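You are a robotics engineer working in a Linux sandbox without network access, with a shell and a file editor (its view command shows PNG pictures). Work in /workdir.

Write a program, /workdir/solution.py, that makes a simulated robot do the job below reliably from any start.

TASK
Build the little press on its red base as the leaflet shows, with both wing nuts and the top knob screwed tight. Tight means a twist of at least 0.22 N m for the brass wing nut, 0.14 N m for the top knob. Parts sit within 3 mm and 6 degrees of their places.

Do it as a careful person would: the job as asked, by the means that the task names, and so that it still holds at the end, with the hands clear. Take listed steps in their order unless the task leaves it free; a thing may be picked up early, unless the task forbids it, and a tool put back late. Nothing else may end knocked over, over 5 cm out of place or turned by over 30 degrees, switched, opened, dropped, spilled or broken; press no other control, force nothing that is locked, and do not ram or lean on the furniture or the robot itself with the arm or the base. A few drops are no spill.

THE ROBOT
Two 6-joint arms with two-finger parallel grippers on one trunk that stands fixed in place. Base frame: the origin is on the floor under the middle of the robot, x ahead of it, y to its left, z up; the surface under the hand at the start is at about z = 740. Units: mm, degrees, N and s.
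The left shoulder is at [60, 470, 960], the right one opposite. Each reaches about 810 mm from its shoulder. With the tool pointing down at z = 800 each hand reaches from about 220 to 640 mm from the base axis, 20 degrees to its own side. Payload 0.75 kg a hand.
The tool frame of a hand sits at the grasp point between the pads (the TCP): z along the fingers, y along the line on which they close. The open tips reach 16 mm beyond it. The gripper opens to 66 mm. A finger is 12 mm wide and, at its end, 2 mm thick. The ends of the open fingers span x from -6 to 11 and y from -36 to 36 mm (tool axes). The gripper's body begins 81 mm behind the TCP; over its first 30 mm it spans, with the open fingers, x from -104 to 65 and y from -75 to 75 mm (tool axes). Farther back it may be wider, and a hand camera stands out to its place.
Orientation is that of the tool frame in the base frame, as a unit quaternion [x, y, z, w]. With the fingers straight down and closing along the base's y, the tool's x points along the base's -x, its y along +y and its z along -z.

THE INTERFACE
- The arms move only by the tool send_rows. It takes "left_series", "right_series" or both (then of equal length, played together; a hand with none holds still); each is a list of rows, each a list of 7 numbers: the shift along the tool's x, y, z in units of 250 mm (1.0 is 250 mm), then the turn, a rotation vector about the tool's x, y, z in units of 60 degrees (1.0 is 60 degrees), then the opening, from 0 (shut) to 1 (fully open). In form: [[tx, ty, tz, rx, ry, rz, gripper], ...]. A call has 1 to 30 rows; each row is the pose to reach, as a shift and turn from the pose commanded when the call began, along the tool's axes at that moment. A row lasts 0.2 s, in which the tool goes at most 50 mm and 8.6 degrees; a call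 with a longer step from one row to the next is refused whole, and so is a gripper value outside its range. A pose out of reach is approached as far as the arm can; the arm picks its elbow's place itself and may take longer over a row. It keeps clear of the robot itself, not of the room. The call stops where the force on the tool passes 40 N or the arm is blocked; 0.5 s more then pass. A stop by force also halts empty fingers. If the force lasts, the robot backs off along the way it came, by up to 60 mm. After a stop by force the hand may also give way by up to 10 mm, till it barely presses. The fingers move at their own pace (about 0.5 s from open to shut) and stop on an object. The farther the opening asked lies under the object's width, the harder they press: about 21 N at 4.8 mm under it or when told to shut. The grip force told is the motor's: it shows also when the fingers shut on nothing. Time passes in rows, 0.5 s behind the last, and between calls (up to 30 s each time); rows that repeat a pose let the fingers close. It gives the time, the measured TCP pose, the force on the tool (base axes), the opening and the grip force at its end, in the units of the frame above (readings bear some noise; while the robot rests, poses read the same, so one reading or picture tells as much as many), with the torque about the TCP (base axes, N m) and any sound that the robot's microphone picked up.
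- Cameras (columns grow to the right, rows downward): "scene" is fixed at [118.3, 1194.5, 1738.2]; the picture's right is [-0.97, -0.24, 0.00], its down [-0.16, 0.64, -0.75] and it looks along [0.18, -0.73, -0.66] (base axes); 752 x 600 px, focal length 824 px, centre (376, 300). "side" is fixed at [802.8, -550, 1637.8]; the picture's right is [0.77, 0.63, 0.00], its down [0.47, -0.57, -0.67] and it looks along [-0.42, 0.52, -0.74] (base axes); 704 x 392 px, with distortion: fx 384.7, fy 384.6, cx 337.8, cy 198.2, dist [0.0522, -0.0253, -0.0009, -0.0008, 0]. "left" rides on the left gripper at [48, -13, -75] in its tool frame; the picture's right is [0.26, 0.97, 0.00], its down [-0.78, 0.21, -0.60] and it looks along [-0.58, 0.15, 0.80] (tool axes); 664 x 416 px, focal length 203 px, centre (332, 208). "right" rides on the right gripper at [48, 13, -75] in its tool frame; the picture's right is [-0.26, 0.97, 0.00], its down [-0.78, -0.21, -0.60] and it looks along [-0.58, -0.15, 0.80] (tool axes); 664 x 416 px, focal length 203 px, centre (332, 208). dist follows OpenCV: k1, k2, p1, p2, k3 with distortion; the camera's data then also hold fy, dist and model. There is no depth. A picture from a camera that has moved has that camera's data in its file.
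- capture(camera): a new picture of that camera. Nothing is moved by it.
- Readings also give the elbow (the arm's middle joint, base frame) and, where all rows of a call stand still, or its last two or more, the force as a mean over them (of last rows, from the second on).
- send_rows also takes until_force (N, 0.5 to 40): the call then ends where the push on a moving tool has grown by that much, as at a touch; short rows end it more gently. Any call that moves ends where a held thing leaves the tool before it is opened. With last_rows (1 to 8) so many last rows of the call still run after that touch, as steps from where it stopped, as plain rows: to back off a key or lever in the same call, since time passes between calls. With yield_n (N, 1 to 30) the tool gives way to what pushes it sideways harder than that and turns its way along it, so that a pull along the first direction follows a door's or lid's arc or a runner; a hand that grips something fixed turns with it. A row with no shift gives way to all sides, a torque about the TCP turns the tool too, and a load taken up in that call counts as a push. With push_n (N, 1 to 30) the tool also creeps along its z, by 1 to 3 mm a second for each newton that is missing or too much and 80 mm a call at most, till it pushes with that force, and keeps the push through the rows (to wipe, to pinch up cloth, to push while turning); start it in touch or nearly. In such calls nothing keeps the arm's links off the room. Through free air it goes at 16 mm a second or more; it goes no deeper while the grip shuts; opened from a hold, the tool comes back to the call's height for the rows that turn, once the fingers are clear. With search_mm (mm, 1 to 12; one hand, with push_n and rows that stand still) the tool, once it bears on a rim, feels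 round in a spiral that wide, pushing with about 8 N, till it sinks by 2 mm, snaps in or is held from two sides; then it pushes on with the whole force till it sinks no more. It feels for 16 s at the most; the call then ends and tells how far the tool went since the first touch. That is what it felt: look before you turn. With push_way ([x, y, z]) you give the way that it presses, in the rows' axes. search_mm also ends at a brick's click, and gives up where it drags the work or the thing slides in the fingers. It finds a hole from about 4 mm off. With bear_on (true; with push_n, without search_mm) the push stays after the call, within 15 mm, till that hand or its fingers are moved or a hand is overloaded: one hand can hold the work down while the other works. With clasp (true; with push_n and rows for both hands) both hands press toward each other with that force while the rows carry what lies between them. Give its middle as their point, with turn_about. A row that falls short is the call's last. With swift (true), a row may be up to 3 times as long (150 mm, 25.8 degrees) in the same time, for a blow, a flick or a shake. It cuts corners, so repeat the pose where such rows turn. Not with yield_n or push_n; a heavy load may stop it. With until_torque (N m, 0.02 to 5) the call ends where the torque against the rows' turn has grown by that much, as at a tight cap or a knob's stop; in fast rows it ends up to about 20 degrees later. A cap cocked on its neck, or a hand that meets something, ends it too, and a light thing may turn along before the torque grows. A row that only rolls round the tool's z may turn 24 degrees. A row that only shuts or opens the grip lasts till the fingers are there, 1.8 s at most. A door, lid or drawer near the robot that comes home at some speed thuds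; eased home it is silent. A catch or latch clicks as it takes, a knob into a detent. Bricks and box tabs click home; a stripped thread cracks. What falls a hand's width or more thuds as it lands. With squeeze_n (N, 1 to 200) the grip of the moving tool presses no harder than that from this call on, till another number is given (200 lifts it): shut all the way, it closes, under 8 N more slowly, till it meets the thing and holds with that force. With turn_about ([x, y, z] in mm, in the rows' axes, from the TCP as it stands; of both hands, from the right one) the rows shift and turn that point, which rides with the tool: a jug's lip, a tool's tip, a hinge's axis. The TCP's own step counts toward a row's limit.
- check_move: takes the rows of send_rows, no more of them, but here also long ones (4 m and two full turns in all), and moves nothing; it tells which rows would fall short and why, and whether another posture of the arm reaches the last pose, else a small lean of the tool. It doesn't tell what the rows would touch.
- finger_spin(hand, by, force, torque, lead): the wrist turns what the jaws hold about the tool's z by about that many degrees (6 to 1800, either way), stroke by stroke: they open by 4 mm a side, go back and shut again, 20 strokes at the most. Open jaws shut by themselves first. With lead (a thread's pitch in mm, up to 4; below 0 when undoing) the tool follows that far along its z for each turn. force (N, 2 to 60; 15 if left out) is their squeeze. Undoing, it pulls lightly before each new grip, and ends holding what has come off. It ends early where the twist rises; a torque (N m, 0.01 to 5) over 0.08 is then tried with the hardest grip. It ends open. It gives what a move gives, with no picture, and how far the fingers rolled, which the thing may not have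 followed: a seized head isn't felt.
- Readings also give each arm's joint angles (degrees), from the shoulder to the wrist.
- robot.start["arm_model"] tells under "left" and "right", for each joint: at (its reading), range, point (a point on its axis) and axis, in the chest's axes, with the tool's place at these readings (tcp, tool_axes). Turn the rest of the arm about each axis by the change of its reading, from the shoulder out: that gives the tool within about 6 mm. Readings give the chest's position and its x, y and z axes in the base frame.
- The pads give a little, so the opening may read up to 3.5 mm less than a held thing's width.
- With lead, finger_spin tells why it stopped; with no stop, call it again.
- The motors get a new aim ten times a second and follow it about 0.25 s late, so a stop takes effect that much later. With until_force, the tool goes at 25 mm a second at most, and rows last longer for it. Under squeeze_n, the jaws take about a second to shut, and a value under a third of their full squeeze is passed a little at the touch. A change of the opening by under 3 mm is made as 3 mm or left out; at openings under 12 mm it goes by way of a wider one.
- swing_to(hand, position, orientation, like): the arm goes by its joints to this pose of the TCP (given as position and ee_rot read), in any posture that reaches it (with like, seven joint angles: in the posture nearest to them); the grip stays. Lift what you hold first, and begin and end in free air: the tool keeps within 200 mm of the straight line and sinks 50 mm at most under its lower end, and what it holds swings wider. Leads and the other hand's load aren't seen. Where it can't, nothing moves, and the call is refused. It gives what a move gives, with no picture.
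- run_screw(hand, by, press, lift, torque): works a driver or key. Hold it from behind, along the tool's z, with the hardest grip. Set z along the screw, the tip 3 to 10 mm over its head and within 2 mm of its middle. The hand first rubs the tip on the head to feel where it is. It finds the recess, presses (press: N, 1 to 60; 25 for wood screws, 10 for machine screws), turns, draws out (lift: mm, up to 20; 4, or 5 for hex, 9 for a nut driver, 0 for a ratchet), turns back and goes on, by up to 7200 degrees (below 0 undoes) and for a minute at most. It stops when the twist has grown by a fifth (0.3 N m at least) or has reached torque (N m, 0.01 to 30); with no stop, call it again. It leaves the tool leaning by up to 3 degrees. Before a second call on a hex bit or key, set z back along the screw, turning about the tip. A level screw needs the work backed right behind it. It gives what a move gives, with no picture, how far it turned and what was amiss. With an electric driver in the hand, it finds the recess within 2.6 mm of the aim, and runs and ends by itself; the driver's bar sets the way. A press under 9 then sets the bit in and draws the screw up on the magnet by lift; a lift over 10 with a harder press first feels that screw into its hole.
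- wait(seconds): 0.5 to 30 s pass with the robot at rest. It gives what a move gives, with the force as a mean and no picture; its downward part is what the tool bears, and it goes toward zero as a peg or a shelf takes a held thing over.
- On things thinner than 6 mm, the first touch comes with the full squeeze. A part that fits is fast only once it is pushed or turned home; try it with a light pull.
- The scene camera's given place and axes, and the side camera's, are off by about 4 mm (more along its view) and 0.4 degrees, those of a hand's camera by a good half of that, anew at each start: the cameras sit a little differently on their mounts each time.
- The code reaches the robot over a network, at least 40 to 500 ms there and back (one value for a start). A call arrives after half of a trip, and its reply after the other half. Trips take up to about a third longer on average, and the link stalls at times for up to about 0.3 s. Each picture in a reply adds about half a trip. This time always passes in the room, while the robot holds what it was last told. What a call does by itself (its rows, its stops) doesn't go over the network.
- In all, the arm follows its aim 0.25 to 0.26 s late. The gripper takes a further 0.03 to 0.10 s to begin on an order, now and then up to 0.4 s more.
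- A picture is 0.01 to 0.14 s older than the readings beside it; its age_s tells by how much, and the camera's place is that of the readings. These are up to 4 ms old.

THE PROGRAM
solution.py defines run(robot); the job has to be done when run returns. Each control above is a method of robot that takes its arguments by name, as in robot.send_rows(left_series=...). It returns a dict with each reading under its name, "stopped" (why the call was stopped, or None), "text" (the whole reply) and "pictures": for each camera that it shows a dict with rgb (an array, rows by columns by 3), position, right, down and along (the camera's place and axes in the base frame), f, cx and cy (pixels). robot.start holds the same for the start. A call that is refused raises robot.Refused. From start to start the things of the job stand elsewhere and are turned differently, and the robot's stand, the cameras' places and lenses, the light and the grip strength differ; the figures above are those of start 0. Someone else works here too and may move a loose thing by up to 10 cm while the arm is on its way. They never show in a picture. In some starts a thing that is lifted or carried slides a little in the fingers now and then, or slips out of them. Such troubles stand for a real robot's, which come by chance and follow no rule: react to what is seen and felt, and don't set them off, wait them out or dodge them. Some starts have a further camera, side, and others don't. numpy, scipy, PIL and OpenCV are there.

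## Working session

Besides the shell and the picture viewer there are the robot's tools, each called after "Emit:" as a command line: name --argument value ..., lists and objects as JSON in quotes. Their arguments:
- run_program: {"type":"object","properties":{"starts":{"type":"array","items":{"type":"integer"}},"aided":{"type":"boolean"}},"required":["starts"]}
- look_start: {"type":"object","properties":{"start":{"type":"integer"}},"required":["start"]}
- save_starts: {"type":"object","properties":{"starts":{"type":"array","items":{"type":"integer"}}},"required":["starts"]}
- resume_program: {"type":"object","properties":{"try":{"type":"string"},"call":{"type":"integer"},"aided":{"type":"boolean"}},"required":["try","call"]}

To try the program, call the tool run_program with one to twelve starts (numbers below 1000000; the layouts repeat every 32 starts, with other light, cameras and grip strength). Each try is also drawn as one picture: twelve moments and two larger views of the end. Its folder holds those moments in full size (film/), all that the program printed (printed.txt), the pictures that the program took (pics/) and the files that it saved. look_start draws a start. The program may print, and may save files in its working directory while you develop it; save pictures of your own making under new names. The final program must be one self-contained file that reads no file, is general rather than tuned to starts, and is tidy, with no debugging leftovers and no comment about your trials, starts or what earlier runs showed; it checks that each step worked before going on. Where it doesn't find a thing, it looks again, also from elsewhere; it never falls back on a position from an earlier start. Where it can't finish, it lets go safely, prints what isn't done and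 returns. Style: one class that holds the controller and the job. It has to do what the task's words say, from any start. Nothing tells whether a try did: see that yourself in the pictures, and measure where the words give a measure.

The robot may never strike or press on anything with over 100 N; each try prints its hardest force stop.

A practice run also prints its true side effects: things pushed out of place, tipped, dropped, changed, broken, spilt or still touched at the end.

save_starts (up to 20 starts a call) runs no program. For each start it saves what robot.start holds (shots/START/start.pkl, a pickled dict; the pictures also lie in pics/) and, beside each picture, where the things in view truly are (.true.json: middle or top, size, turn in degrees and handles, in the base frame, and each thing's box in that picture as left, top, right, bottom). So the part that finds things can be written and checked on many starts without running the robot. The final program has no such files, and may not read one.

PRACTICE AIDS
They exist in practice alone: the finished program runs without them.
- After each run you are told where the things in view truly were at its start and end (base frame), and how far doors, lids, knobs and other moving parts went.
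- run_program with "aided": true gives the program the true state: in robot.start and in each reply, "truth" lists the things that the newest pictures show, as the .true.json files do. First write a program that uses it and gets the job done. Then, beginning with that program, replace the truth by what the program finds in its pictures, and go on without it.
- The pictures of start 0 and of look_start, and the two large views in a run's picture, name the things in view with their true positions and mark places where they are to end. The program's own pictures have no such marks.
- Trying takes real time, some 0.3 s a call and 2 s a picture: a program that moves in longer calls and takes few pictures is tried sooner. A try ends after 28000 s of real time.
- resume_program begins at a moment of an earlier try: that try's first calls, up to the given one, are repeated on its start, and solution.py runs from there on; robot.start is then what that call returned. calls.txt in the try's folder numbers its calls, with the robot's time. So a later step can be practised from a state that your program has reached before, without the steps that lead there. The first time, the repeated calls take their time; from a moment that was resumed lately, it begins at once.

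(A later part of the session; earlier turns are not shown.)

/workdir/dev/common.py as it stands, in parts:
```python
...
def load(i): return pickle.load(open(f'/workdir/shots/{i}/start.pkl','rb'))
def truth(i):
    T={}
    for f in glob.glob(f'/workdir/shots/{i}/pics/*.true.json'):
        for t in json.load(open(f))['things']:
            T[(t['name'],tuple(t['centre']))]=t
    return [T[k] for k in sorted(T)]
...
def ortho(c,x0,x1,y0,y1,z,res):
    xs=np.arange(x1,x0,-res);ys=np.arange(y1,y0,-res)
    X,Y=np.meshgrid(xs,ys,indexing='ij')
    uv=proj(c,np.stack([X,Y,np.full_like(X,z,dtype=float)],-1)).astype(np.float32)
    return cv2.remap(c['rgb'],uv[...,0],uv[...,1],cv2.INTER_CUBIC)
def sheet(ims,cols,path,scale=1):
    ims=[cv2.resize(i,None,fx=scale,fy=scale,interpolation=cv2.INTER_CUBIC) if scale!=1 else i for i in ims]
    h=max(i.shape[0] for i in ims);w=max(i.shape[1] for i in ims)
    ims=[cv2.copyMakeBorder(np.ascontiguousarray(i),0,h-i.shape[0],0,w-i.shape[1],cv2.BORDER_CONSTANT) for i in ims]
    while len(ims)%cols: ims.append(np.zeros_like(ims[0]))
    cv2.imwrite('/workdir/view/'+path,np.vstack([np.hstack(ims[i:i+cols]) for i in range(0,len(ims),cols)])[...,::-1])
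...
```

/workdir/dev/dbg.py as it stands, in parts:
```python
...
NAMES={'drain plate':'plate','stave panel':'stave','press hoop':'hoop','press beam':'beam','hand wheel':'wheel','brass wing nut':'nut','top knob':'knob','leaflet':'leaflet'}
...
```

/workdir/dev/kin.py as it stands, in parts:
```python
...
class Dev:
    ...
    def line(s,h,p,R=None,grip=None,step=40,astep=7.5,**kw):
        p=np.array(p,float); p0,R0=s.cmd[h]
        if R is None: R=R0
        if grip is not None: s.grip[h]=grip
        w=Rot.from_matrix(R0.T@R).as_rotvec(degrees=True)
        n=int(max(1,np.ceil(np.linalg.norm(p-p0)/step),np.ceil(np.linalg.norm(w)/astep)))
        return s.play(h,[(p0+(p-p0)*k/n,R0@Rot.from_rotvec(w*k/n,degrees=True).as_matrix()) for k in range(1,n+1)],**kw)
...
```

```bash
cd /workdir/dev; cat devrun.py; cat lg.sh; cat ed.py; cat mock.py | head -150
```

```text
import os
os.environ['OMP_NUM_THREADS']='1'; os.environ['OPENBLAS_NUM_THREADS']='1'
from dbg import *
import copy, traceback, sys, resource
cv2.setNumThreads(1)
class Proxy:
    def __init__(s,robot): s.r=robot; s.n=0; s.start=robot.start; s.Refused=robot.Refused; s.truth=robot.start.get('truth'); s.last=robot.start; s.t=0; s.calls=[]; s.log=print
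    def __getattr__(s,name):
        f=getattr(s.r,name)
        def call(**kw):
            r=f(**kw); s.n+=1
            if r.get('truth'): s.truth=r['truth']
            if 'time_s' in r: s.t=r['time_s']
            if name!='capture': s.last=r
            s.calls.append((s.n,name,kw,{k:v for k,v in r.items() if k not in('pictures','text') and (k!='truth' or not s.calls or v!=s.seen)})); s.seen=r.get('truth')
            if r.get('stopped'): s.log('STOPPED',r['stopped'][:110])
            odd=[l for l in r.get('text','').split('\n') if l and not l.startswith(('time_s','left','right','chest','stopped','truth','stops so far'))]
            if odd and name!='capture': s.log('TEXT',str(odd)[:200])
            return r
        return call
def short(T): return '[%.1f %.1f %.1f y%.0f t%.0f]'%(*T[:3,3],yaw_of(T),tilt_of(T))
def traced(name,show=lambda s,*a,**k:''):
    def method(s,*a,**k):
        s.say('>',name,show(s,*a,**k)); s.depth+=1
        try: r=getattr(PressBuilder,name)(s,*a,**k)
        except RuntimeError as e: s.say('!!',name,e); raise
        finally: s.depth-=1
        if isinstance(r,(bool,float,np.floating)): s.say('<',name,r if isinstance(r,bool) else round(float(r),2))
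        return r
    return method
class Dev(PressBuilder):
    skip=(); limit=1e9
    def __init__(s,robot,resume=None,**options):
        p=Proxy(robot); s.robot=p; s.depth=0; s.trace=None; p.log=s.say; os.makedirs('views',exist_ok=True); os.makedirs('ck',exist_ok=True)
        if resume:
            st=pickle.load(open(f'/workdir/runs/{resume}.pkl','rb')); p.n=st.pop('n'); s.__dict__.update(st); s.depth=0
            for part in s.parts: part.kind=KINDS[part.kind]
            for a in s.arms: a.plan=None
        else: super().__init__(p)
        s.resumed=bool(resume); s.__dict__.update(options)
    def say(s,*a):
        with open('log.txt','a') as f: print('%d %.0fs'%(s.robot.n,s.robot.t),' '*s.depth,*a,file=f)
    def checkpoint(s):
        if any(a.held for a in s.arms): return
        kinds=[p.kind for p in s.parts]; plans=[a.plan for a in s.arms]; replies=[a.reply for a in s.arms]
        for p in s.parts: p.kind=p.kind.name
        for a in s.arms: a.plan=None; a.reply={k:v for k,v in a.reply.items() if k not in('pictures','truth')}
        st={k:v for k,v in s.__dict__.items() if k not in('robot','trace')}; st['n']=s.robot.n
        pickle.dump(st,open(f'ck/{s.robot.n}.pkl','wb'))
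        for p,k in zip(s.parts,kinds): p.kind=k
        for a,p,r in zip(s.arms,plans,replies): a.plan=p; a.reply=r
    def keep(s,view):
        arm=view.arm
        if not hasattr(view,'png'): view.png=cv2.imencode('.png',view.rgb)[1],cv2.imencode('.png',view.hidden)[1]
        d=dict(rgb=view.png[0],hidden=view.png[1],focal=view.focal,centre=view.centre,size=view.size,pose=view.pose,white=view.white,fits=view.fits,
               bodies=[('base',s.base)]*(s.base is not None)+[(p.kind.name,p.pose) for p in s.parts],truth=view.truth,leaflet=s.leaflet,side=None)
        if arm: d.update(side=arm.side,gap=arm.gap,mount=arm.mount,joints=arm.joints,tool=tool_pose(arm),held=arm.held and arm.held.kind.name,grip=arm.grip)
        pickle.dump(d,open('views/%04d.pkl'%view.n,'wb'))
    def look(s,arm):
        v=super().look(arm); v.n=s.robot.n; v.arm=arm; v.fits=[]; v.truth=s.robot.truth; s.keep(v); return v
    def fixed_view(s,camera):
        v=super().fixed_view(camera); v.n=s.robot.n; v.arm=None; v.fits=[]; v.truth=s.robot.truth; s.keep(v); return v
    def set_right(s,views):
        out=super().set_right(views)
        for v in out: s.keep(v)
        if len(out)<len(views): s.say('fixed views dropped',len(views)-len(out))
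        return out
    def survey(s,k):
        views=super().survey(k); s.say('SURVEY',k,[v.n for v in views]); return views
    def tell(s,name,pose):
        c=[t for t in s.robot.truth or [] if NAMES.get(t['name'])==name]
        if not c: return ''
        t=min(c,key=lambda t:np.linalg.norm(true_pose(t)[:3,3]-pose[:3,3]))
        return 'true %s y%d t%d z%s'%(np.array(t['centre']).astype(int),t['yaw'],t['tilt'],np.array(t['foot_top_z']).astype(int))
    def take_stock(s):
        t0=time.process_time(); before=list(s.parts); traced('take_stock')(s)
        s.say('stock cpu %.0f'%(time.process_time()-t0),len(s.parts),'parts; leaflet',short(s.leaflet))
        for p in s.parts:
            if all(p is not o for o in before): s.say('   new',p.kind.name,short(p.pose),s.tell(p.kind.name,p.pose))
    def measure(s,view,part,*a):
        before=part.pose; f=super().measure(view,part,*a)
        view.fits.append((part.kind.name,before,f.pose,f.quality)); s.keep(view)
        s.say('fit',part.kind.name,'q%.2f w%d'%(f.quality,f.weight),short(f.pose),'moved',to_twist(inverse(before)@f.pose).round(1),s.tell(part.kind.name,f.pose))
        return f
    def measure_lying(s,arm,part,reach):
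        super().measure_lying(arm,part,reach); s.say('lies',short(part.pose))
    def measure_held(s,arm,*a):
        super().measure_held(arm,*a); s.say('in hand',to_twist(shift(*-PAD)@arm.grip@arm.plan.grasp@shift(*PAD)).round(1))
    def sight_base(s,arm,view):
        before=view.pose; n=len(arm.sightings); f=super().sight_base(arm,view)
        view.fits.append(('base',s.base,f.pose,f.quality)); s.keep(view)
        s.say('base',arm.side,'q%.2f w%d'%(f.quality,f.weight),'pred',to_twist(inverse(s.base)@f.pose).round(1),len(arm.sightings)>n)
        return f
    def base_error(s,view,others):
        e=super().base_error(view,others); view.fits.append(('base',s.base,e@s.base,0)); s.keep(view); s.say('base error',to_twist(inverse(s.base)@e@s.base).round(1)); return e
    def sight_seat(s,view,part,place,rise=0):
        r=super().sight_seat(view,part,place,rise); f=fit_seated(view,part.kind,view.fits[-1][2]@inverse(s.base)@place,rise,s.bodies(part))
        view.fits.append((part.kind.name,place,f.pose,f.quality)); s.keep(view)
        s.say('seat',part.kind.name,r,'q%.2f w%d'%(f.quality,f.weight),to_twist(inverse(place)@f.pose).round(1),s.tell(part.kind.name,place)); return r
    def settle(s,arm,goal,within,below,point=FINGERTIP):
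        s.trace=(goal,point,[])
        try: super().settle(arm,goal,within,below,point)
        finally: t=s.trace; s.trace=None; s.say('settle',' '.join(t[2]),s.miss(arm,goal,point)[1].round(1),'elbow %d'%arm.joints[2])
    def lower(s,arm,goal,point,*a):
        s.trace=(goal,point,[])
        try: return super().lower(arm,goal,point,*a)
        finally: t=s.trace; s.trace=None; s.say('lower',' '.join(t[2]),s.miss(arm,goal,point)[1].round(1))
    def slide(s,arm,*a,**k):
        super().slide(arm,*a,**k)
        if s.trace: s.trace[2].append('S(%.1f %.1f %.1f)'%(*-s.miss(arm,*s.trace[:2])[0],))
    def nudge(s,arm,*a,**k):
        super().nudge(arm,*a,**k)
        if s.trace: s.trace[2].append('(%.1f %.1f %.1f|%.0f)'%(*-s.miss(arm,*s.trace[:2])[0],arm.reply[arm.side+'_contact_force'][2]))
    def wiggle(s,arm,*a,**k):
        z=tool_pose(arm)[2,3]; super().wiggle(arm,*a,**k); s.say('wiggle sank %.1f'%(z-tool_pose(arm)[2,3]))
    def set_gap(s,arm,gap,**kw):
        super().set_gap(arm,gap,**kw); s.say('gap',round(gap,1),'->',arm.gap,'force',arm.reply[arm.side+'_grasp_force'])
    def turn_wrist(s,arm,posture,roll,*a,**k):
        r=super().turn_wrist(arm,posture,roll,*a,**k)
        s.say('roll %.1f -> %.1f twist %.2f gap %.1f'%(roll,arm.joints[5],s.twist(arm),arm.gap),'F',arm.reply[arm.side+'_contact_force'],'z %.1f'%tool_pose(arm)[2,3],s.tell(s.screwing.kind.name,s.screwing.pose)); return r
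    def driver_pose(s,part,*a):
        s.screwing=part; r=super().driver_pose(part,*a); s.say('driver',r[1].side,'lean',r[0]); return r
    def undone(s): return [k for k in super().undone() if k.name not in s.skip]
    def get_bearings(s):
        if s.resumed: return
        super().get_bearings(); s.say('BASE',s.base[:2,3].round(1))
        for a in s.arms: s.say(a.side,'errors',a.errors.round(1))
    def advance(s,kind):
        if s.robot.t>s.limit: raise TimeoutError
        s.checkpoint(); s.t0=time.process_time(); s.say('ADVANCE',kind.name); super().advance(kind)
    pick_up=traced('pick_up',lambda s,p:'%s %s cost %.1f seat %s lean %d %d w%.0f %s -> %s cpu %.0f'%(p.part.kind.name,p.arm.side,p.cost,p.seat,180-tilt_of(p.part.pose@p.grasp),180-tilt_of(p.target@p.grasp),p.width,short(p.part.pose),short(p.target),time.process_time()-s.t0))
    for _n in 'relay fit_in catch_thread screw_down tighten withdraw put_aside'.split(): locals()[_n]=traced(_n)
    def finish(s):
        s.say('END undone',[k.name for k in s.undone()])
        pickle.dump(s.robot.calls,open('calls.pkl','wb')); s.say('cpu %.0f s, %d MB'%(time.process_time(),resource.getrusage(0).ru_maxrss/1024))
def guarded(d,f=lambda d:d.run()):
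    try: f(d)
    except Exception: traceback.print_exc(file=sys.stdout)
    d.finish()
def start_number(): return int(os.getcwd().split('start')[-1])
#!/bin/bash
# lg.sh run from to [regex]
f=/workdir/runs/$1/log.txt; [ -f $f ] || f=/workdir/runs/$1/printed.txt
awk -v a=$2 -v b=$3 '{n=$1+0; if (n>0) c=n; if (c>=a && c<=b) print}' $f | grep -v "stops so far" | grep -E "${4:-.}" | sed 's/  */ /g' | cut -c1-${W:-210}
def edit(p,*pairs):
    p='/workdir/dev/'+p; s=open(p).read()
    for a,b in pairs:
        if isinstance(a,tuple):
            assert s.count(a[0])==1,(p,a,s.count(a[0]))
            i=s.index(a[0]); j=s.index(a[1],i+1) if a[1] else len(s); s=s[:i]+b+s[j:]
        else:
            assert s.count(a)==1,(p,a,s.count(a)); s=s.replace(a,b)
    open(p,'w').write(s)
"""Kinematic stand-in for the robot: only for shaking out coding errors."""
from devrun import *
RN={v:k for k,v in NAMES.items()}
class Mock:
    class Refused(Exception): pass
    def __init__(s,i):
        st=load(i); s.t=0; s.st=st
        s.base=shift(*pickle.load(open('/workdir/dev/bases.pkl','rb'))[i][:2,3],TABLE_Z); L=pickle.load(open('/workdir/dev/leaflets.pkl','rb'))
        s.leaflet=L[i] if i!=14 else s.base@shift(260)
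        s.parts=[SimpleNamespace(kind=KINDS[NAMES[t['name']]],pose=true_pose(t),turned=0,seat=None) for t in truth(i) if NAMES.get(t['name']) in KINDS]
        for p in s.parts: p.pose=spot_of(p.kind,p.pose)@nearest_rest(p.kind,p.pose)
        s.arms={}
        for side in('left','right'):
            sh=shift(*np.add(st['chest position'],st['arm_model'][side]['point'][1])); j=backward(inverse(sh)@PressBuilder.read_pose(st,side))
            s.arms[side]=SimpleNamespace(sh=sh,j=j,cmd=sh@forward(j+joint_play(j)[0]),gap=66.,held=None,F=0.,T=0.,tool=sh@forward(j))
        s.start=dict(st); s.start.update(s.reply()); s.start['pictures']={c:s.picture(c) for c in st['pictures']}
    def truth(s):
        out=[]
        for p in s.parts:
            c=apply(p.pose,p.kind.shape.corners); out.append(dict(name=RN[p.kind.name],centre=apply(p.pose,p.kind.middle).round(),yaw=yaw_of(p.pose),tilt=tilt_of(p.pose),size=[0,0,2*p.kind.middle[2]],foot_top_z=[c[:,2].min(),c[:,2].max()]))
        return out
    def reply(s,stopped=None):
        r=dict(stopped=stopped,text='',time_s=s.t,truth=[{k:(list(v) if isinstance(v,np.ndarray) else v) for k,v in t.items()} for t in s.truth()])
        for side,a in s.arms.items():
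            r.update({side+'_position':list(a.tool[:3,3]),side+'_ee_rot':list(Rotation.from_matrix(a.tool[:3,:3]).as_quat()),side+'_finger_gap':a.gap,side+'_grasp_force':0,side+'_contact_force':[0,0,round(a.F,1)],side+'_ft_torque':list(-a.T*a.tool[:3,2])})
        return r
    def picture(s,c):
        p=dict(s.st['pictures'][c]); p.pop('dist',None); bodies=[(SHAPES['base'],s.base),(SHAPES['leaflet'],s.leaflet)]+[(q.kind.shape,q.pose) for q in s.parts]
        if c in s.arms:
            a=s.arms[c]; T=a.tool@nominal_mount(c); p.update(position=T[:3,3],right=T[:3,0],down=T[:3,1],along=T[:3,2]); bodies.append((make_shape(finger_pieces(a.gap),50),a.tool))
        B=inverse(given_pose(p)); H,W=p['rgb'].shape[:2]; v=SimpleNamespace(focal=p['f']*2,centre=np.array([p['cx'],p['cy']])*2-.5); im=np.ones((2*H,2*W,3),np.float32); zb=np.full((2*H,2*W),1e6,np.float32)
        for sh,T in bodies:
            T=B@T; eye=inverse(T)[:3,3]
            for k,piece in enumerate(sh.pieces):
                P=apply(T,piece)
                if P[:,2].min()<5: continue
                u=project(v,P); lo=np.maximum(np.floor(u.min(0)),0).astype(int); hi=np.minimum(np.ceil(u.max(0)),(2*W-1,2*H-1)).astype(int)
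                if (hi<lo).any(): continue
                m=np.zeros((hi-lo+1)[::-1],np.uint8); hull=cv2.convexHull((u-lo).round().astype(np.int32)); cv2.fillConvexPoly(m,hull,1); cv2.polylines(m,[hull],True,1,2); yy,xx=np.nonzero(m); yy=yy+lo[1]; xx=xx+lo[0]
                if not len(xx): continue
                rays=(np.c_[(np.c_[xx,yy]-v.centre)/v.focal,np.ones(len(xx))]@T[:3,:3]).astype(np.float32); f=np.flatnonzero(sh.owner==k); pl=sh.planes[f]; sl=pl[:,:3]@rays.T; sl[sl==0]=1e-9
                cr=-(pl[:,:3]@eye+pl[:,3]).astype(np.float32)[:,None]/sl; en=np.where(sl<0,cr,-np.inf); d=en.max(0); ok=(d<np.where(sl>0,cr,np.inf).min(0))&(d>0)&(d<zb[yy,xx]); face=f[en[:,ok].argmax(0)]
                n=sh.planes[face,:3]@(given_pose(p)@T)[:3,:3].T; zb[yy[ok],xx[ok]]=d[ok]; im[yy[ok],xx[ok]]=PAINTS[sh.paint[face]]*(.7+.3*n@np.array([.3,.4,.87]))[:,None]*np.where(sh.paint[face]==STEEL,1.25,1)[:,None]
        p['rgb']=np.clip(cv2.resize(im,(W,H),interpolation=cv2.INTER_AREA)*(150,148,132),0,255).astype(np.uint8); return p
    def capture(s,camera): return dict(pictures={camera:s.picture(camera)},truth=s.reply()['truth'])
    def floor(s,p):
        for k,seat in enumerate(p.kind.seats):
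            S=s.base@seat
            if (np.hypot(*(S-p.pose)[:2,3])<(4 if p.pose[2,3]>S[2,3]+p.kind.drop+p.kind.entry-3 else 12) and p.pose[2,3]>S[2,3]-15) or p.seat==k: return S[2,3]+(p.kind.drop-min(p.turned/360*p.kind.pitch,p.kind.drop) if p.kind.pitch else 0),k
        return TABLE_Z+p.pose[2,3]-apply(p.pose,p.kind.shape.corners)[:,2].min(),None
    def send_rows(s,left_series=None,right_series=None,until_torque=None,squeeze_n=None,**k):
        a=s.arms['left' if left_series else 'right']; rows=left_series or right_series; c0=a.cmd; s.t+=.7; assert 1<=len(rows)<=30; T0=a.T
        for row in rows:
            cmd=c0@from_twist(np.array(row[:6])*np.repeat([250,60],3)); d=to_twist(inverse(a.cmd)@cmd); a.cmd=cmd; s.t+=.2
            if np.linalg.norm(d[:3])>50 or np.linalg.norm(d[3:])>(24 if np.abs(d[:5]).max()<.01 else 8.6): raise s.Refused('step %s'%d)
            aim=backward(inverse(a.sh)@cmd); assert np.isfinite(aim).all(); m,h=joint_play(a.j); r0=a.j[5]; a.j=np.clip(a.j,aim-m-h,aim-m+h); T=a.sh@forward(a.j); a.F=3.; up=TABLE_Z-apply(T,finger_points(np.array(a.gap)))[:,2].min()
            want=row[6]*66
            if a.held:
                p=a.held; p.pose=T@a.grip; z,k=s.floor(p); up=max(up,z-p.pose[2,3])
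                if p.seat is not None: up=z-p.pose[2,3]; a.F=3+np.clip(up,-9,0)*2.5
            if up>0 or (a.held and a.held.seat is not None): T=shift(z=up)@T; a.j=backward(inverse(a.sh)@T); a.F+=2.5*max(up,0)
            a.tool=T; a.T=0
            if a.held:
                p.pose=T@a.grip
                if k is not None and p.kind.pitch and up>-.5 and a.j[5]>r0+2: p.seat=k
                if want>a.gap:
                    a.held=None
                    p.pose=(shift(*(s.base@p.kind.seats[k])[:2,3],z)@turn(Z,yaw_of(p.pose))) if k is not None else spot_of(p.kind,p.pose)@nearest_rest(p.kind,p.pose)
            for p in s.parts:
                if p.seat is not None and np.linalg.norm(apply(p.pose,p.kind.middle)-T[:3,3])<30 and a.gap<30 and a.j[5]>r0:
                    p.turned+=a.j[5]-r0; full=p.kind.drop/p.kind.pitch*360; a.T=.05+max(p.turned-full,0)*.01
                    if not a.held: p.pose=shift(*p.pose[:2,3],s.floor(p)[0])@turn(Z,yaw_of(p.pose)-a.j[5]+r0)
            if not a.held:
                if want<5 and a.gap>want+1:
                    for p in s.parts:
                        q=apply(inverse(T)@p.pose,p.kind.shape.points); q=q[(abs(q[:,0]-3.6)<9)&(q[:,2]<17)&(q[:,2]>-15)&(abs(q[:,1])<a.gap/2)]
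                        if len(q)>3:
                            G=to_twist(inverse(T)@p.pose@p.kind.grasps); want=p.kind.widths[np.abs(G[:,:3]).sum(1).argmin()] if p.kind.name!='nut' else min(p.kind.widths,key=lambda w:abs(w-np.ptp(q[:,1]))); a.held=p; a.grip=inverse(T)@p.pose; break
                a.gap=float(want)
            if until_torque and a.T>T0+until_torque: a.cmd=a.tool; return s.reply('torque')
        return s.reply()
if __name__=='__main__':
    i=int(sys.argv[1]); d=f'/workdir/runs/mock_start{i}'; os.system(f'rm -rf {d}'); os.makedirs(d); os.chdir(d)
    press.MOST_SETBACKS=2
    guarded(Dev(Mock(i),truth_hints='own' not in sys.argv,skip=sys.argv[2:]))
```

```bash
cd /workdir; cp dev/press.py /workdir/dev/press_023.py; ls runs | tail -20; cat dev/cl.py dev/tr.py dev/show.py; df -h /workdir | tail -1; free -m
```

```text
022_start11
022_start2
022_start4
022_start5
022_start6
022_start7
022_start8
022_start9
023_start0
023_start12
023_start13
023_start14
023_start15
023_start16
023_start17
023_start18
023_start19
023_start3
mock_start14
mock_start3
from dbg import *
import sys
run,a,b=sys.argv[1],int(sys.argv[2]),int(sys.argv[3])
for n,name,kw,r in pickle.load(open(f'/workdir/runs/{run}/calls.pkl','rb')):
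    if a<=n<=b and name!='capture':
        side='left' if 'left_series' in kw else 'right'; R=np.array(kw[side+'_series'])[:,:6]*np.repeat([250,60],3)
        print(n,'%.0fs'%r['time_s'],side,len(R),'rows',R[:2].round(0).astype(int).tolist(),'-> pos',np.round(r[side+'_position']).astype(int),'F',np.round(r[side+'_contact_force']).astype(int),'q',np.round(r[side+'_joint angles']).astype(int),(r['stopped'] or '')[90:300])
from dbg import *
import sys
run,a,b=sys.argv[1],int(sys.argv[2]),int(sys.argv[3]); names=sys.argv[4:]; last={}
for n,name,kw,r in pickle.load(open(f'/workdir/runs/{run}/calls.pkl','rb')):
    if a<=n<=b and r.get('truth'):
        for k in names:
            s=' '.join('%s y%d t%d'%(np.array(t['centre']).astype(int).tolist(),t['yaw'],t['tilt']) for t in r['truth'] if NAMES.get(t['name'])==k).replace(', ',',')
            if s and s!=last.get(k): print(n,k,s); last[k]=s
from dbg import *
import sys
# show.py run n1 n2 ... [raw] [full] [cols=3] [size=600]
run=sys.argv[1]; opt=dict(a.split('=') if '=' in a else (a,1) for a in sys.argv[2:] if not a[0].isdigit()); N=view_numbers(run); ns=[]
for a in sys.argv[2:]:
    if a[0].isdigit(): lo,hi=(a.split('-')*2)[:2]; ns+=[n for n in N if int(lo)<=n<=int(hi)]
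ims=[]
for n in ns:
    v=load_view(run,n); items=[(SHAPES[f[0]],f[2]) for f in v.fits if f[0] in SHAPES]
    if 'guess' in opt: items=[(SHAPES[f[0]],f[1]) for f in v.fits if f[0] in SHAPES]
    others=[(SHAPES[k],T) for k,T in v.bodies if not any(k==f[0] and np.linalg.norm(T[:3,3]-f[2][:3,3])<15 for f in v.fits)]
    if 'all' in opt: items+=others; others=[]
    crop=(0,0,*v.size) if 'full' in opt else (tuple(map(int,opt['crop'].split(','))) if 'crop' in opt else None)
    if 'raw' in opt and crop is None and items:
        u=np.vstack([expected_edges(v,sh,inverse(v.pose)@T,[]).pixels for sh,T in items]); crop=np.r_[np.maximum(u.min(0)-12,0),np.minimum(u.max(0)+12,v.size)].astype(int) if len(u) else None
    ims.append(overlay(v,[] if 'raw' in opt else items,others,int(opt.get('size',600)),crop,text='%d '%n+' '.join('%s %.2f'%(f[0],f[3]) for f in v.fits)))
sheet(ims,int(opt.get('cols',3)),opt.get('out','a')+'.png')
/dev/vda        252G  4.5G   77G   6% /
               total        used        free      shared  buff/cache   available
Mem:            3984         365        3365          13         497        3618
Swap:              0           0           0
```

```bash
cd /workdir/dev; ./lg.sh 023_start17 0 200 | grep -v "^[0-9]* [0-9]*s base" | head -50; echo ----; ./lg.sh 023_start14 255 285 | head -40; python3 tr.py 023_start14 255 300 stave | cut -c1-250
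```

```text
22 60s > take_stock 
43 99s SURVEY 0 [25, 27, 29, 31, 34, 36, 38, 40, 42, 43]
63 162s SURVEY 1 [45, 47, 49, 51, 54, 56, 58, 60, 62, 63]
83 224s SURVEY 2 [65, 67, 69, 71, 74, 76, 78, 80, 82, 83]
83 224s stock cpu 147 9 parts; leaflet [673.2 142.1 740.1 y-3 t0]
83 224s new wheel [470.6 -172.6 740.1 y14 t0] true [ 470 -176 746] y103 t0 z[740 752]
83 224s new hoop [311.6 -254.5 740.2 y-0 t0] true [ 309 -258 748] y-124 t0 z[740 756]
83 224s new beam [679.9 -298.8 739.5 y8 t0] true [ 677 -305 797] y-172 t0 z[740 855]
83 224s new stave [437.1 247.7 740.0 y-19 t0] true [432 245 780] y-19 t0 z[740 820]
83 224s new nut [491.0 -54.4 748.8 y-128 t90] true [480 -51 749] y-128 t90 z[740 758]
83 224s new knob [349.9 -386.1 746.8 y168 t62] true [ 349 -377 751] y-129 t0 z[740 762]
83 224s new plate [680.3 -307.3 740.1 y-0 t0] true [577 83 753] y-45 t0 z[740 767]
83 224s new nut [277.2 -36.5 748.5 y139 t90] true [283 -32 749] y139 t90 z[740 758]
83 224s new stave [526.7 520.4 740.0 y25 t0] true [525 515 780] y25 t0 z[740 820]
83 224s BASE [412.3 53.9]
83 224s left errors [-1.5 0.3 -0.8 -4.6 -2.1 -0.4 13.6 26.4 2.3 0.3 -0. -0. 0. 0.2 0. ]
83 224s right errors [ 0.9 0.3 -0. -3.1 1.6 2. 8.4 6.4 -0.3 -0.1 -0.1 0. 0.1 -0.1 0. ]
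83 224s ADVANCE plate
83 224s > withdraw 
83 224s > take_stock 
103 289s SURVEY 0 [85, 87, 89, 91, 94, 96, 98, 100, 102, 103]
123 352s SURVEY 1 [105, 107, 109, 111, 114, 116, 118, 120, 122, 123]
143 416s SURVEY 2 [125, 127, 129, 131, 134, 136, 138, 140, 142, 143]
143 416s stock cpu 127 10 parts; leaflet [631.2 138.1 740.3 y-11 t1]
143 416s new stave [479.3 157.0 739.7 y163 t0] true [480 155 780] y163 t0 z[740 820]
143 416s new nut [277.6 -37.0 748.5 y139 t90] true [283 -32 749] y139 t90 z[740 758]
143 416s new stave [526.6 520.5 740.0 y25 t0] true [525 515 780] y25 t0 z[740 820]
143 416s ADVANCE plate
143 416s > withdraw 
143 416s > take_stock 
163 481s SURVEY 0 [145, 147, 149, 151, 154, 156, 158, 160, 162, 163]
183 544s SURVEY 1 [165, 167, 169, 171, 174, 176, 178, 180, 182, 183]
----
256 468s fit stave q0.44 w269 [642.3 128.5 740.1 y-30 t1] moved [-1.8 -0.7 0.2 0.4 -1. -0.3] true [636 129 780] y-29 t0 z[740 820]
256 468s lies [642.3 128.5 740.1 y-30 t1]
258 470s fit stave q0.45 w260 [641.8 128.5 740.3 y-30 t1] moved [-0.4 -0.2 0.1 -0.3 -0.3 -0.6] true [636 129 780] y-29 t0 z[740 820]
261 473s settle S(-1.4 -0.2 6.7) (-1.4 -0.4 3.1|3) (0.1 -1.3 0.9|2) [-0.2 -0.1 0.1] elbow 53
262 475s gap 0 -> 59.3 force 32.9
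264 476s fit stave q0.44 w243 [642.2 127.5 755.7 y-30 t1] moved [ 2.2 -0.5 -0.4 -0.4 -0.4 0.4] true [636 128 796] y-28 t1 z[756 836]
264 476s in hand [ 0.1 -0.1 1.5 0.2 -1.8 -0.5]
264 476s < pick_up True
264 476s > relay 
266 482s fit stave q0.38 w245 [307.5 -41.0 763.8 y-90 t0] moved [-0.3 0.2 0.4 0.1 0.2 0.2] true [302 -41 804] y-89 t2 z[764 844]
266 482s in hand [ 0. -0.1 1.1 -0.1 -1.6 -0.6]
272 488s lower (0.2 -1.1 3.6|4) (1.0 -0.7 2.3|4) (1.2 -0.1 0.1|4) (1.3 -0.3 -0.0|7) (1.7 -1.2 0.2|9) [ 0.4 0.2 -0.1]
274 491s gap 77 -> 66.0 force 0.0
276 492s fit stave q0.02 w284 [309.4 -41.5 740.0 y-89 t0] moved [ 0.1 -0.6 0. 0.1 0.1 0.6] true [472 28 794] y144 t0 z[754 834]
276 492s !! relay it is not where it was
276 492s > withdraw 
278 500s > take_stock 
262 stave [472,28,794] y144 t0 [526,45,794] y72 t0 [525,-46,794] y-72 t0 [558,0,794] y-2 t0 [636,128,780] y-29 t0
263 stave [472,28,794] y144 t0 [526,45,794] y72 t0 [525,-46,794] y-72 t0 [558,0,794] y-2 t0 [636,128,796] y-28 t1
265 stave [472,28,794] y144 t0 [526,45,794] y72 t0 [525,-46,794] y-72 t0 [558,0,794] y-2 t0 [302,-41,804] y-89 t2
267 stave [472,28,794] y144 t0 [526,45,794] y72 t0 [525,-46,794] y-72 t0 [558,0,794] y-2 t0 [303,-42,786] y-89 t2
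268 stave [472,28,794] y144 t0 [526,45,794] y72 t0 [525,-46,794] y-72 t0 [558,0,794] y-2 t0 [305,-41,783] y-89 t2
269 stave [472,28,794] y144 t0 [526,45,794] y72 t0 [525,-46,794] y-72 t0 [558,0,794] y-2 t0 [305,-41,782] y-89 t2
270 stave [472,28,794] y144 t0 [526,45,794] y72 t0 [525,-46,794] y-72 t0 [558,0,794] y-2 t0 [306,-41,780] y-89 t2
273 stave [472,28,794] y144 t0 [526,45,794] y72 t0 [525,-46,794] y-72 t0 [558,0,794] y-2 t0 [306,-42,780] y-89 t1
274 stave [472,28,794] y144 t0 [526,45,794] y72 t0 [525,-46,794] y-72 t0 [558,0,794] y-2 t0 [305,-40,780] y-89 t3
275 stave [472,28,794] y144 t0 [526,45,794] y72 t0 [525,-46,794] y-72 t0 [558,0,794] y-2 t0 [251,43,379] y-156 t65
276 stave [472,28,794] y144 t0 [526,45,794] y72 t0 [525,-46,794] y-72 t0 [558,0,794] y-2 t0 [278,60,69] y-120 t38
277 stave [472,28,794] y144 t0 [526,45,794] y72 t0 [525,-46,794] y-72 t0 [558,0,794] y-2 t0 [319,110,9] y-160 t90
298 stave [472,28,794] y144 t0 [526,45,794] y72 t0 [525,-46,794] y-72 t0 [558,0,794] y-2 t0
```

```bash
cd /workdir/dev; W=170 ./lg.sh 023_start13 0 5000 'driver|roll|screw|tighten|!!|seat nut' | awk 'NR<=140' | cut -c1-150 | sed 's/ true / /' | awk '/roll/{c++; if (c%3!=0) next} {print}' | head -75
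```

```text
233 431s !! pick_up it is not where it was
393 682s seat nut True q0.61 w141 [ -0.4 0.3 0.2 -0.1 0.2 119.9] [410 88 905] y15 t0 z[893 916]
393 682s > screw_down 
393 682s driver left lean 0.0
395 687s seat nut True q0.65 w112 [ 0.5 -0.3 7.2 0.2 0. 14.7] [410 88 905] y15 t0 z[893 916]
401 697s roll 105.0 -> 104.4 twist 0.04 gap 26.0 F [4.7, -4.9, 3.9] z 904.3 [410 88 904] y-105 t0 z[893 916]
404 704s roll -70.0 -> -70.5 twist 0.01 gap 26.0 F [-9.4, 9.3, -1.7] z 902.4 [410 88 904] y-116 t0 z[893 916]
407 712s roll -125.9 -> -125.5 twist -0.01 gap 55.7 F [-4.4, 4.1, -0.2] z 901.6 [410 88 904] y76 t0 z[892 915]
410 718s roll 96.1 -> 96.5 twist -0.04 gap 25.8 F [-4.7, 3.6, -0.4] z 902.0 [410 88 903] y-103 t0 z[892 915]
413 725s roll 105.0 -> 104.6 twist 0.03 gap 26.3 F [-4.9, 5.2, -0.4] z 901.7 [410 88 902] y76 t0 z[891 914]
416 732s roll -70.0 -> -70.6 twist 0.07 gap 26.0 F [-9.0, 9.8, -2.7] z 901.8 [410 88 902] y63 t0 z[891 914]
419 739s roll -125.4 -> -123.8 twist -0.28 gap 54.0 F [-14.7, 0.5, 0.9] z 900.9 [410 88 902] y-104 t0 z[890 913]
421 743s > tighten 
422 744s roll -16.8 -> -19.2 twist 0.35 gap 26.3 F [-17.1, 10.2, -3.0] z 902.0 [410 88 902] y-102 t0 z[890 913]
423 745s < tighten 0.55
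425 747s !! screw_down it binds before its seat
447 794s > screw_down 
447 794s driver left lean 0.0
449 805s seat nut True q0.70 w146 [ 0.7 -0.3 4.2 0.1 -0.1 82. ] [410 88 902] y-98 t0 z[890 913]
453 812s roll -128.1 -> -127.7 twist -0.03 gap 56.0 F [3.3, -3.0, 2.4] z 904.1 [410 88 902] y-98 t0 z[890 913]
456 817s roll 96.2 -> 96.2 twist 0.01 gap 26.0 F [0.5, 0.0, 0.8] z 902.3 [410 88 901] y76 t0 z[890 913]
459 826s roll 105.0 -> 104.6 twist 0.02 gap 25.8 F [-5.2, 5.9, -1.2] z 901.8 [410 88 901] y-117 t0 z[889 912]
462 832s roll -70.0 -> -70.0 twist -0.03 gap 25.8 F [-11.7, 5.4, -0.4] z 900.6 [410 88 901] y-115 t0 z[889 912]
463 834s > tighten 
465 836s roll -3.7 -> -4.9 twist 0.16 gap 24.9 F [-7.9, -4.6, -1.2] z 901.3 [410 88 901] y-99 t0 z[889 912]
468 840s roll 6.8 -> 4.5 twist 0.38 gap 24.9 F [-1.3, -10.3, 3.1] z 901.5 [410 88 901] y-99 t0 z[889 912]
469 840s < tighten 0.39
472 843s seat nut True q0.67 w131 [ 0.5 -0.5 0.8 0.2 0.2 82.2] [410 88 901] y-97 t0 z[889 912]
514 916s !! relay it slipped out of the fingers
551 1001s !! relay it slipped out of the fingers
603 1093s seat nut True q0.58 w141 [ -0.7 -0.9 -0. -0.1 -0.1 121. ] [410 -88 905] y107 t0 z[893 916]
603 1093s > screw_down 
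603 1093s driver right lean 0.0
605 1098s seat nut True q0.46 w116 [ 0.2 -0.3 5.1 0. 0.1 107.5] [410 -88 905] y107 t0 z[893 916]
609 1105s roll -62.1 -> -61.6 twist -0.05 gap 54.9 F [-4.7, -4.8, 2.4] z 906.0 [410 -88 905] y107 t0 z[893 916]
612 1110s roll 96.5 -> 96.8 twist -0.03 gap 25.8 F [3.0, 2.6, 3.0] z 903.1 [410 -88 904] y-13 t0 z[893 916]
615 1118s roll 105.0 -> 104.4 twist 0.05 gap 26.0 F [-3.9, -4.3, -0.2] z 902.9 [410 -88 904] y167 t0 z[892 915]
618 1125s roll -70.0 -> -70.6 twist 0.09 gap 26.0 F [-9.7, -10.4, -2.4] z 902.6 [410 -88 904] y157 t0 z[892 915]
621 1132s roll -125.5 -> -123.7 twist -0.23 gap 56.0 F [-0.7, -6.1, -1.7] z 902.1 [410 -88 903] y-13 t0 z[892 915]
624 1138s roll 96.1 -> 96.3 twist -0.07 gap 26.0 F [8.9, 7.8, 3.5] z 902.0 [410 -88 902] y167 t0 z[891 914]
627 1147s roll 105.0 -> 104.7 twist 0.02 gap 26.3 F [-3.2, -3.1, -0.2] z 902.1 [410 -88 902] y-11 t0 z[890 913]
630 1154s roll -70.0 -> -70.3 twist 0.04 gap 26.3 F [-1.9, -1.0, 0.4] z 903.0 [410 -88 902] y-23 t0 z[890 913]
633 1163s roll -125.7 -> -125.5 twist 0.04 gap 56.3 F [-3.6, -5.3, -0.7] z 902.4 [410 -88 901] y168 t0 z[890 913]
636 1169s roll 96.5 -> 97.1 twist -0.07 gap 26.3 F [2.9, 2.3, 1.7] z 902.8 [410 -88 901] y-12 t0 z[889 912]
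639 1177s roll 105.0 -> 104.5 twist 0.03 gap 25.8 F [-2.2, -3.1, -0.3] z 902.0 [410 -88 900] y167 t0 z[888 911]
642 1184s roll -70.0 -> -70.9 twist 0.13 gap 26.0 F [-9.7, -13.8, -1.7] z 901.5 [410 -88 900] y162 t0 z[888 911]
643 1185s > tighten 
645 1187s roll -2.2 -> -4.1 twist 0.22 gap 24.6 F [-3.4, -15.9, -3.3] z 899.7 [410 -88 900] y175 t0 z[889 912]
648 1191s roll 8.3 -> 6.4 twist 0.24 gap 24.1 F [-7.7, -19.3, -3.8] z 900.3 [410 -88 900] y175 t0 z[888 912]
649 1192s < tighten 0.47
652 1194s seat nut True q0.56 w98 [-0.3 -0.6 0. -0. 0.1 -4.6] [410 -88 900] y175 t0 z[889 912]
719 1284s > screw_down 
719 1284s driver right lean 6.0
725 1297s roll -150.0 -> -150.0 twist -0.05 gap 40.0 F [17.6, 25.9, 3.1] z 952.6 [411 0 939] y-64 t0 z[928 950]
730 1313s roll 150.0 -> 149.4 twist 0.05 gap 26.3 F [11.9, 15.7, 3.2] z 959.1 [409 0 937] y59 t0 z[926 948]
734 1327s roll -150.0 -> -149.5 twist -0.04 gap 40.0 F [12.2, 15.6, 0.4] z 960.6 [410 1 937] y36 t0 z[926 948]
739 1340s roll 150.0 -> 149.6 twist 0.01 gap 0.0 F [12.3, 17.6, 3.9] z 969.2 [410 1 937] y31 t0 z[926 948]
743 1354s roll -30.0 -> -29.4 twist 0.01 gap 40.0 F [-0.9, -2.1, -3.2] z 971.9 [410 1 937] y31 t0 z[926 948]
744 1356s > tighten 
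747 1359s roll -19.5 -> -19.6 twist -0.02 gap 0.0 F [-8.5, -13.6, -5.9] z 973.7 [410 1 937] y31 t0 z[926 948]
750 1362s roll -9.0 -> -9.4 twist 0.01 gap 0.0 F [-7.7, -11.2, -6.4] z 972.0 [410 1 937] y31 t0 z[926 948]
751 1364s < tighten 0.06
754 1374s roll 150.0 -> 149.7 twist 0.00 gap 0.0 F [11.2, 16.0, 5.2] z 972.6 [410 1 937] y31 t0 z[926 948]
756 1378s > tighten 
758 1381s roll -23.0 -> -23.2 twist 0.03 gap 0.0 F [9.9, 13.5, 2.7] z 971.6 [410 1 937] y31 t0 z[926 948]
```

```bash
cd /workdir/dev; ./lg.sh 023_start14 250 257 | head; python3 cl.py 023_start14 270 277; python3 show.py 023_start14 266 276 full all cols=2 size=700
```

```text
250 459s lower (-0.5 0.1 12.3|-4) (0.4 -0.9 12.4|-1) (-0.5 0.2 4.9|-2) (-0.2 -0.4 3.1|-2) (-0.3 -0.1 3.5|-3) (0.3 -0.5 3.9|-1) (-0.0 -0.2 -0.5|0) (0.3 -0.8 -0.6|2) (0.5 -0.7 -0.6|3) (0.7 -0.9 -0.6|4) (1.1 -1.3 
252 461s gap 24 -> 24.0 force 0.1
254 462s base error [-0. 0.7 -0. -0. 0. 0. ]
254 462s seat stave True q0.47 w147 [ 0.3 -0.7 -0.1 0.1 0.2 0.5] true [472 28 794] y144 t0 z[754 834]
254 462s ADVANCE stave
254 462s > pick_up stave left cost 12.1 seat None lean 29 29 w57 [644.2 128.2 739.9 y-29 t0] -> [310.0 -41.4 740.0 y-90 t0] cpu 0
256 468s fit stave q0.44 w269 [642.3 128.5 740.1 y-30 t1] moved [-1.8 -0.7 0.2 0.4 -1. -0.3] true [636 129 780] y-29 t0 z[740 820]
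256 468s lies [642.3 128.5 740.1 y-30 t1]
270 487s left 1 rows [[1, -1, 2, 0, 0, 0]] -> pos [305 -38 824] F [-2  2  4] q [ 60  37   0  86  24  34 -47] 
271 488s left 1 rows [[1, -1, 2, 0, 0, 0]] -> pos [305 -38 824] F [-4  5  7] q [ 60  37   0  86  24  34 -47] 
272 488s left 1 rows [[1, -1, 2, 0, 0, 0]] -> pos [305 -38 824] F [ 0 -2  9] q [ 60  37   0  86  24  34 -47] 
273 489s left 1 rows [[-11, 5, -12, -1, -2, 0]] -> pos [305 -38 824] F [ 0 -2 -2] q [ 60  37   0  86  25  34 -48] 
274 491s left 2 rows [[0, 0, 0, 0, 0, 0], [0, 0, 0, 0, 0, 0]] -> pos [305 -38 824] F [ 2 -5 -2] q [ 60  37   0  86  25  34 -48] 
275 492s left 2 rows [[0, 1, -28, 0, 0, 0], [0, 1, -50, 0, 0, 0]] -> pos [306 -17 863] F [  7 -13  -6] q [ 58  30   0  90  24  37 -48] 
277 495s left 2 rows [[2, 0, -20, 0, 0, 0], [2, 1, -39, 0, 0, 0]] -> pos [306   4 899] F [  8 -13  -4] q [ 57  24   0  93  23  40 -48] 
```

View /workdir/view/a.png

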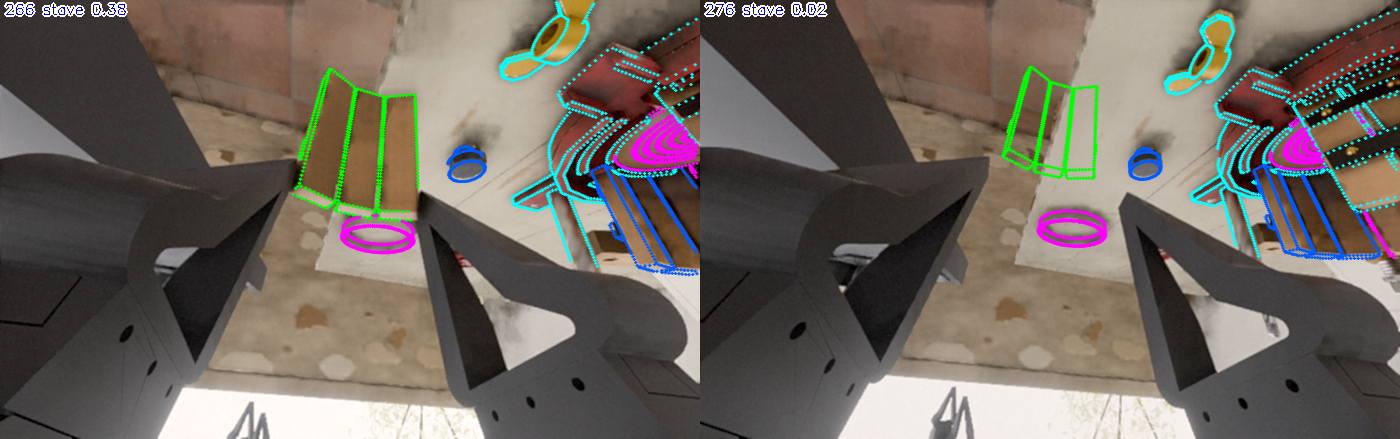

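```bash
cd /workdir/dev; cat common.py | head -60; cat dbg.py | head -70; cat surveys.py
```

```text
import pickle, json, glob, cv2, numpy as np
def load(i): return pickle.load(open(f'/workdir/shots/{i}/start.pkl','rb'))
def truth(i):
    T={}
    for f in glob.glob(f'/workdir/shots/{i}/pics/*.true.json'):
        for t in json.load(open(f))['things']:
            T[(t['name'],tuple(t['centre']))]=t
    return [T[k] for k in sorted(T)]
def proj(c,P):
    P=np.asarray(P,float)-c['position']
    x=P@c['right'];y=P@c['down'];z=P@c['along']
    x=x/z;y=y/z
    if 'dist' in c:
        k1,k2,p1,p2,k3=c['dist'];r2=x*x+y*y
        d=1+k1*r2+k2*r2*r2+k3*r2**3
        x,y=x*d+2*p1*x*y+p2*(r2+2*x*x),y*d+p1*(r2+2*y*y)+2*p2*x*y
    return np.stack([c['f']*x+c['cx'],c.get('fy',c['f'])*y+c['cy']],-1)
def ortho(c,x0,x1,y0,y1,z,res):
    xs=np.arange(x1,x0,-res);ys=np.arange(y1,y0,-res)
    X,Y=np.meshgrid(xs,ys,indexing='ij')
    uv=proj(c,np.stack([X,Y,np.full_like(X,z,dtype=float)],-1)).astype(np.float32)
    return cv2.remap(c['rgb'],uv[...,0],uv[...,1],cv2.INTER_CUBIC)
def sheet(ims,cols,path,scale=1):
    ims=[cv2.resize(i,None,fx=scale,fy=scale,interpolation=cv2.INTER_CUBIC) if scale!=1 else i for i in ims]
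    h=max(i.shape[0] for i in ims);w=max(i.shape[1] for i in ims)
    ims=[cv2.copyMakeBorder(np.ascontiguousarray(i),0,h-i.shape[0],0,w-i.shape[1],cv2.BORDER_CONSTANT) for i in ims]
    while len(ims)%cols: ims.append(np.zeros_like(ims[0]))
    cv2.imwrite('/workdir/view/'+path,np.vstack([np.hstack(ims[i:i+cols]) for i in range(0,len(ims),cols)])[...,::-1])
def gam(im,g=0.7): return (255*(im/255.)**g).astype(np.uint8)
COL=[(220,30,30),(30,120,220),(30,160,30),(230,140,0),(150,50,200),(0,170,170),(120,80,30),(230,80,170),(90,90,90),(160,160,0),(0,0,0),(0,0,160)]
def plot(series,title='',W=630,H=480,lines=False):
    im=np.full((H,W,3),255,np.uint8); A=np.vstack([np.c_[s[0],s[1]] for s in series if len(s[0])]); lo,hi=A.min(0),A.max(0); pad=(hi-lo)*.06+1e-6; lo-=pad; hi+=pad
    px=lambda x,y:(int(45+(x-lo[0])/(hi[0]-lo[0])*(W-50)),int(H-22-(y-lo[1])/(hi[1]-lo[1])*(H-26)))
    for a in(0,1):
        st=10**np.floor(np.log10((hi[a]-lo[a])/4)); st*=max(k for k in(1,2,5) if st*k<=(hi[a]-lo[a])/4)
        for t in np.arange(np.ceil(lo[a]/st)*st,hi[a],st):
            p,q=(px(t,lo[1]),px(t,hi[1])) if a==0 else (px(lo[0],t),px(hi[0],t)); cv2.line(im,p,q,(220,220,220))
            cv2.putText(im,'%g'%round(t,4),(p[0]-10,H-6) if a==0 else (2,p[1]+4),0,.4,(0,0,0))
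    for k,s in enumerate(series):
        c=COL[(s[2] if len(s)>2 else k)%12]; P=[px(x,y) for x,y in zip(s[0],s[1])]
        for p in P: cv2.circle(im,p,3,c,-1 if len(s)<4 or s[3] else 1,cv2.LINE_AA)
        if lines and P: cv2.polylines(im,[np.array(P)],False,c,1,cv2.LINE_AA)
    cv2.putText(im,title,(60,16),0,.55,(0,0,0)); return im
import pickle, glob, time, json
import press
from press import *
from common import load, truth, sheet, gam, plot
np.set_printoptions(suppress=True,linewidth=200,precision=2)
def logs(*names): return [r for n in names for r in pickle.load(open(f'/workdir/runs/{n}/log.pkl','rb'))]
def campose(p): return from_axes(p['position'],[p[a] for a in('right','down','along')])
def nominal_mount(h):
    s=1 if h=='left' else -1
    return from_axes([47.6,-12.5*s,-75],np.array([[.2563*s,-.7756,-.5769],[.9666,.2056*s,.153*s],[0,-.5968,.8024]]).T)
def overlay(view,items,others=(),scale=3,crop=None,pad=12,g=.7,text=None):
    B=inverse(view.pose); items=[(s,B@T) for s,T in items]; others=[(s,B@T) for s,T in others]
    pts=[expected_edges(view,sh,T,[o for o in items if o[1] is not T]+others,most=4000).pixels for sh,T in items]; u=np.vstack(pts) if pts else np.zeros((0,2))
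    if crop is None: crop=np.r_[np.maximum(u.min(0)-pad,0),np.minimum(u.max(0)+pad,view.size)].astype(int) if len(u) else (0,0,*view.size)
    crop=np.array(crop)
    im=gam(view.rgb[crop[1]:crop[3],crop[0]:crop[2]],g)
    if scale>20: scale=scale/max(im.shape[:2])
    im=cv2.resize(im,None,fx=scale,fy=scale,interpolation=cv2.INTER_CUBIC)
    for k,p in enumerate(pts):
        for q in (p-crop[:2]+.5)*scale-.5: cv2.circle(im,(int(q[0]*4),int(q[1]*4)),4,[(0,255,0),(0,255,255),(0,90,255),(255,0,255)][k%4],-1,cv2.LINE_AA,2)
    if text: cv2.putText(im,text,(4,14),0,.5,(255,255,255),3); cv2.putText(im,text,(4,14),0,.5,(0,0,200),1)
    return im
NAMES={'drain plate':'plate','stave panel':'stave','press hoop':'hoop','press beam':'beam','hand wheel':'wheel','brass wing nut':'nut','top knob':'knob','leaflet':'leaflet'}
def true_pose(t):
    c=np.array(t['centre'],float); R=turn(Z,t['yaw']); k=NAMES[t['name']]
    if k=='nut':
        R=R@turn(X,t['tilt']); return shift(*c)@R@shift(z=-11.5)
    return shift(*c)@R@shift(z=-t['size'][2]/2 if t['tilt'] or t['foot_top_z'][0]!=740 else 740-c[2])
def load_view(run,n):
    d=pickle.load(open(f'/workdir/runs/{run}/views/%04d.pkl'%n,'rb')); v=SimpleNamespace(**d); v.rgb=cv2.imdecode(d['rgb'],1); v.hidden=cv2.imdecode(d['hidden'],0); v.n=n
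    add_tones(v); return v
def view_numbers(run): return sorted(int(f[-8:-4]) for f in glob.glob(f'/workdir/runs/{run}/views/*.pkl'))
from dbg import *
import re,sys,os
cv2.setNumThreads(1)
def surveys(pattern='022_*'):
    for d in sorted(glob.glob('/workdir/runs/'+pattern)):
        f=d+'/log.txt' if os.path.exists(d+'/log.txt') else d+'/printed.txt'
        for k,m in enumerate(re.finditer(r'SURVEY (\d) (\[.*\])',open(f).read())): yield os.path.basename(d),k,int(m[1]),eval(m[2])
def all_truth(views):
    T={}
    for v in views:
        for t in v.truth or []:
            if t['name'] in NAMES and NAMES[t['name']]!='leaflet' and all(k[0]!=t['name'] or np.hypot(*np.subtract(k[1:],t['centre'][:2]))>5 for k in T): T[(t['name'],*t['centre'][:2])]=t
    return list(T.values())
def state_after(run,n):
    ks=sorted(int(f[:-4]) for f in os.listdir(f'/workdir/runs/{run}/ck')); ks=[k for k in ks if k>=n]
    return pickle.load(open(f'/workdir/runs/{run}/ck/{ks[0]}.pkl','rb')) if ks else None
```

```bash
cd /workdir/dev; cat > t50.py <<'E'
from dbg import *
from common import ortho
B=pickle.load(open('bases.pkl','rb')); ims=[]
for i in range(20):
    st=load(i); c={k:(np.array(v) if isinstance(v,list) else v) for k,v in st['pictures']['scene'].items() if v is not None}
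    im=ortho(c,100,1000,-900,900,740,4.5).copy()
    for x in (200,300): cv2.line(im,(0,int((1000-x)/4.5)),(400,int((1000-x)/4.5)),(0,255,0),1)
    xs=[t['centre'][0] for t in truth(i) if t['name'] in NAMES and t['name']!='leaflet']
    cv2.putText(im,'%d base %d min %d'%(i,B[i][0,3],min(xs)),(4,14),0,.5,(255,255,0),2); ims.append(im)
sheet(ims,4,'a.png')
E
python3 t50.py
```

```text
(no output)
```

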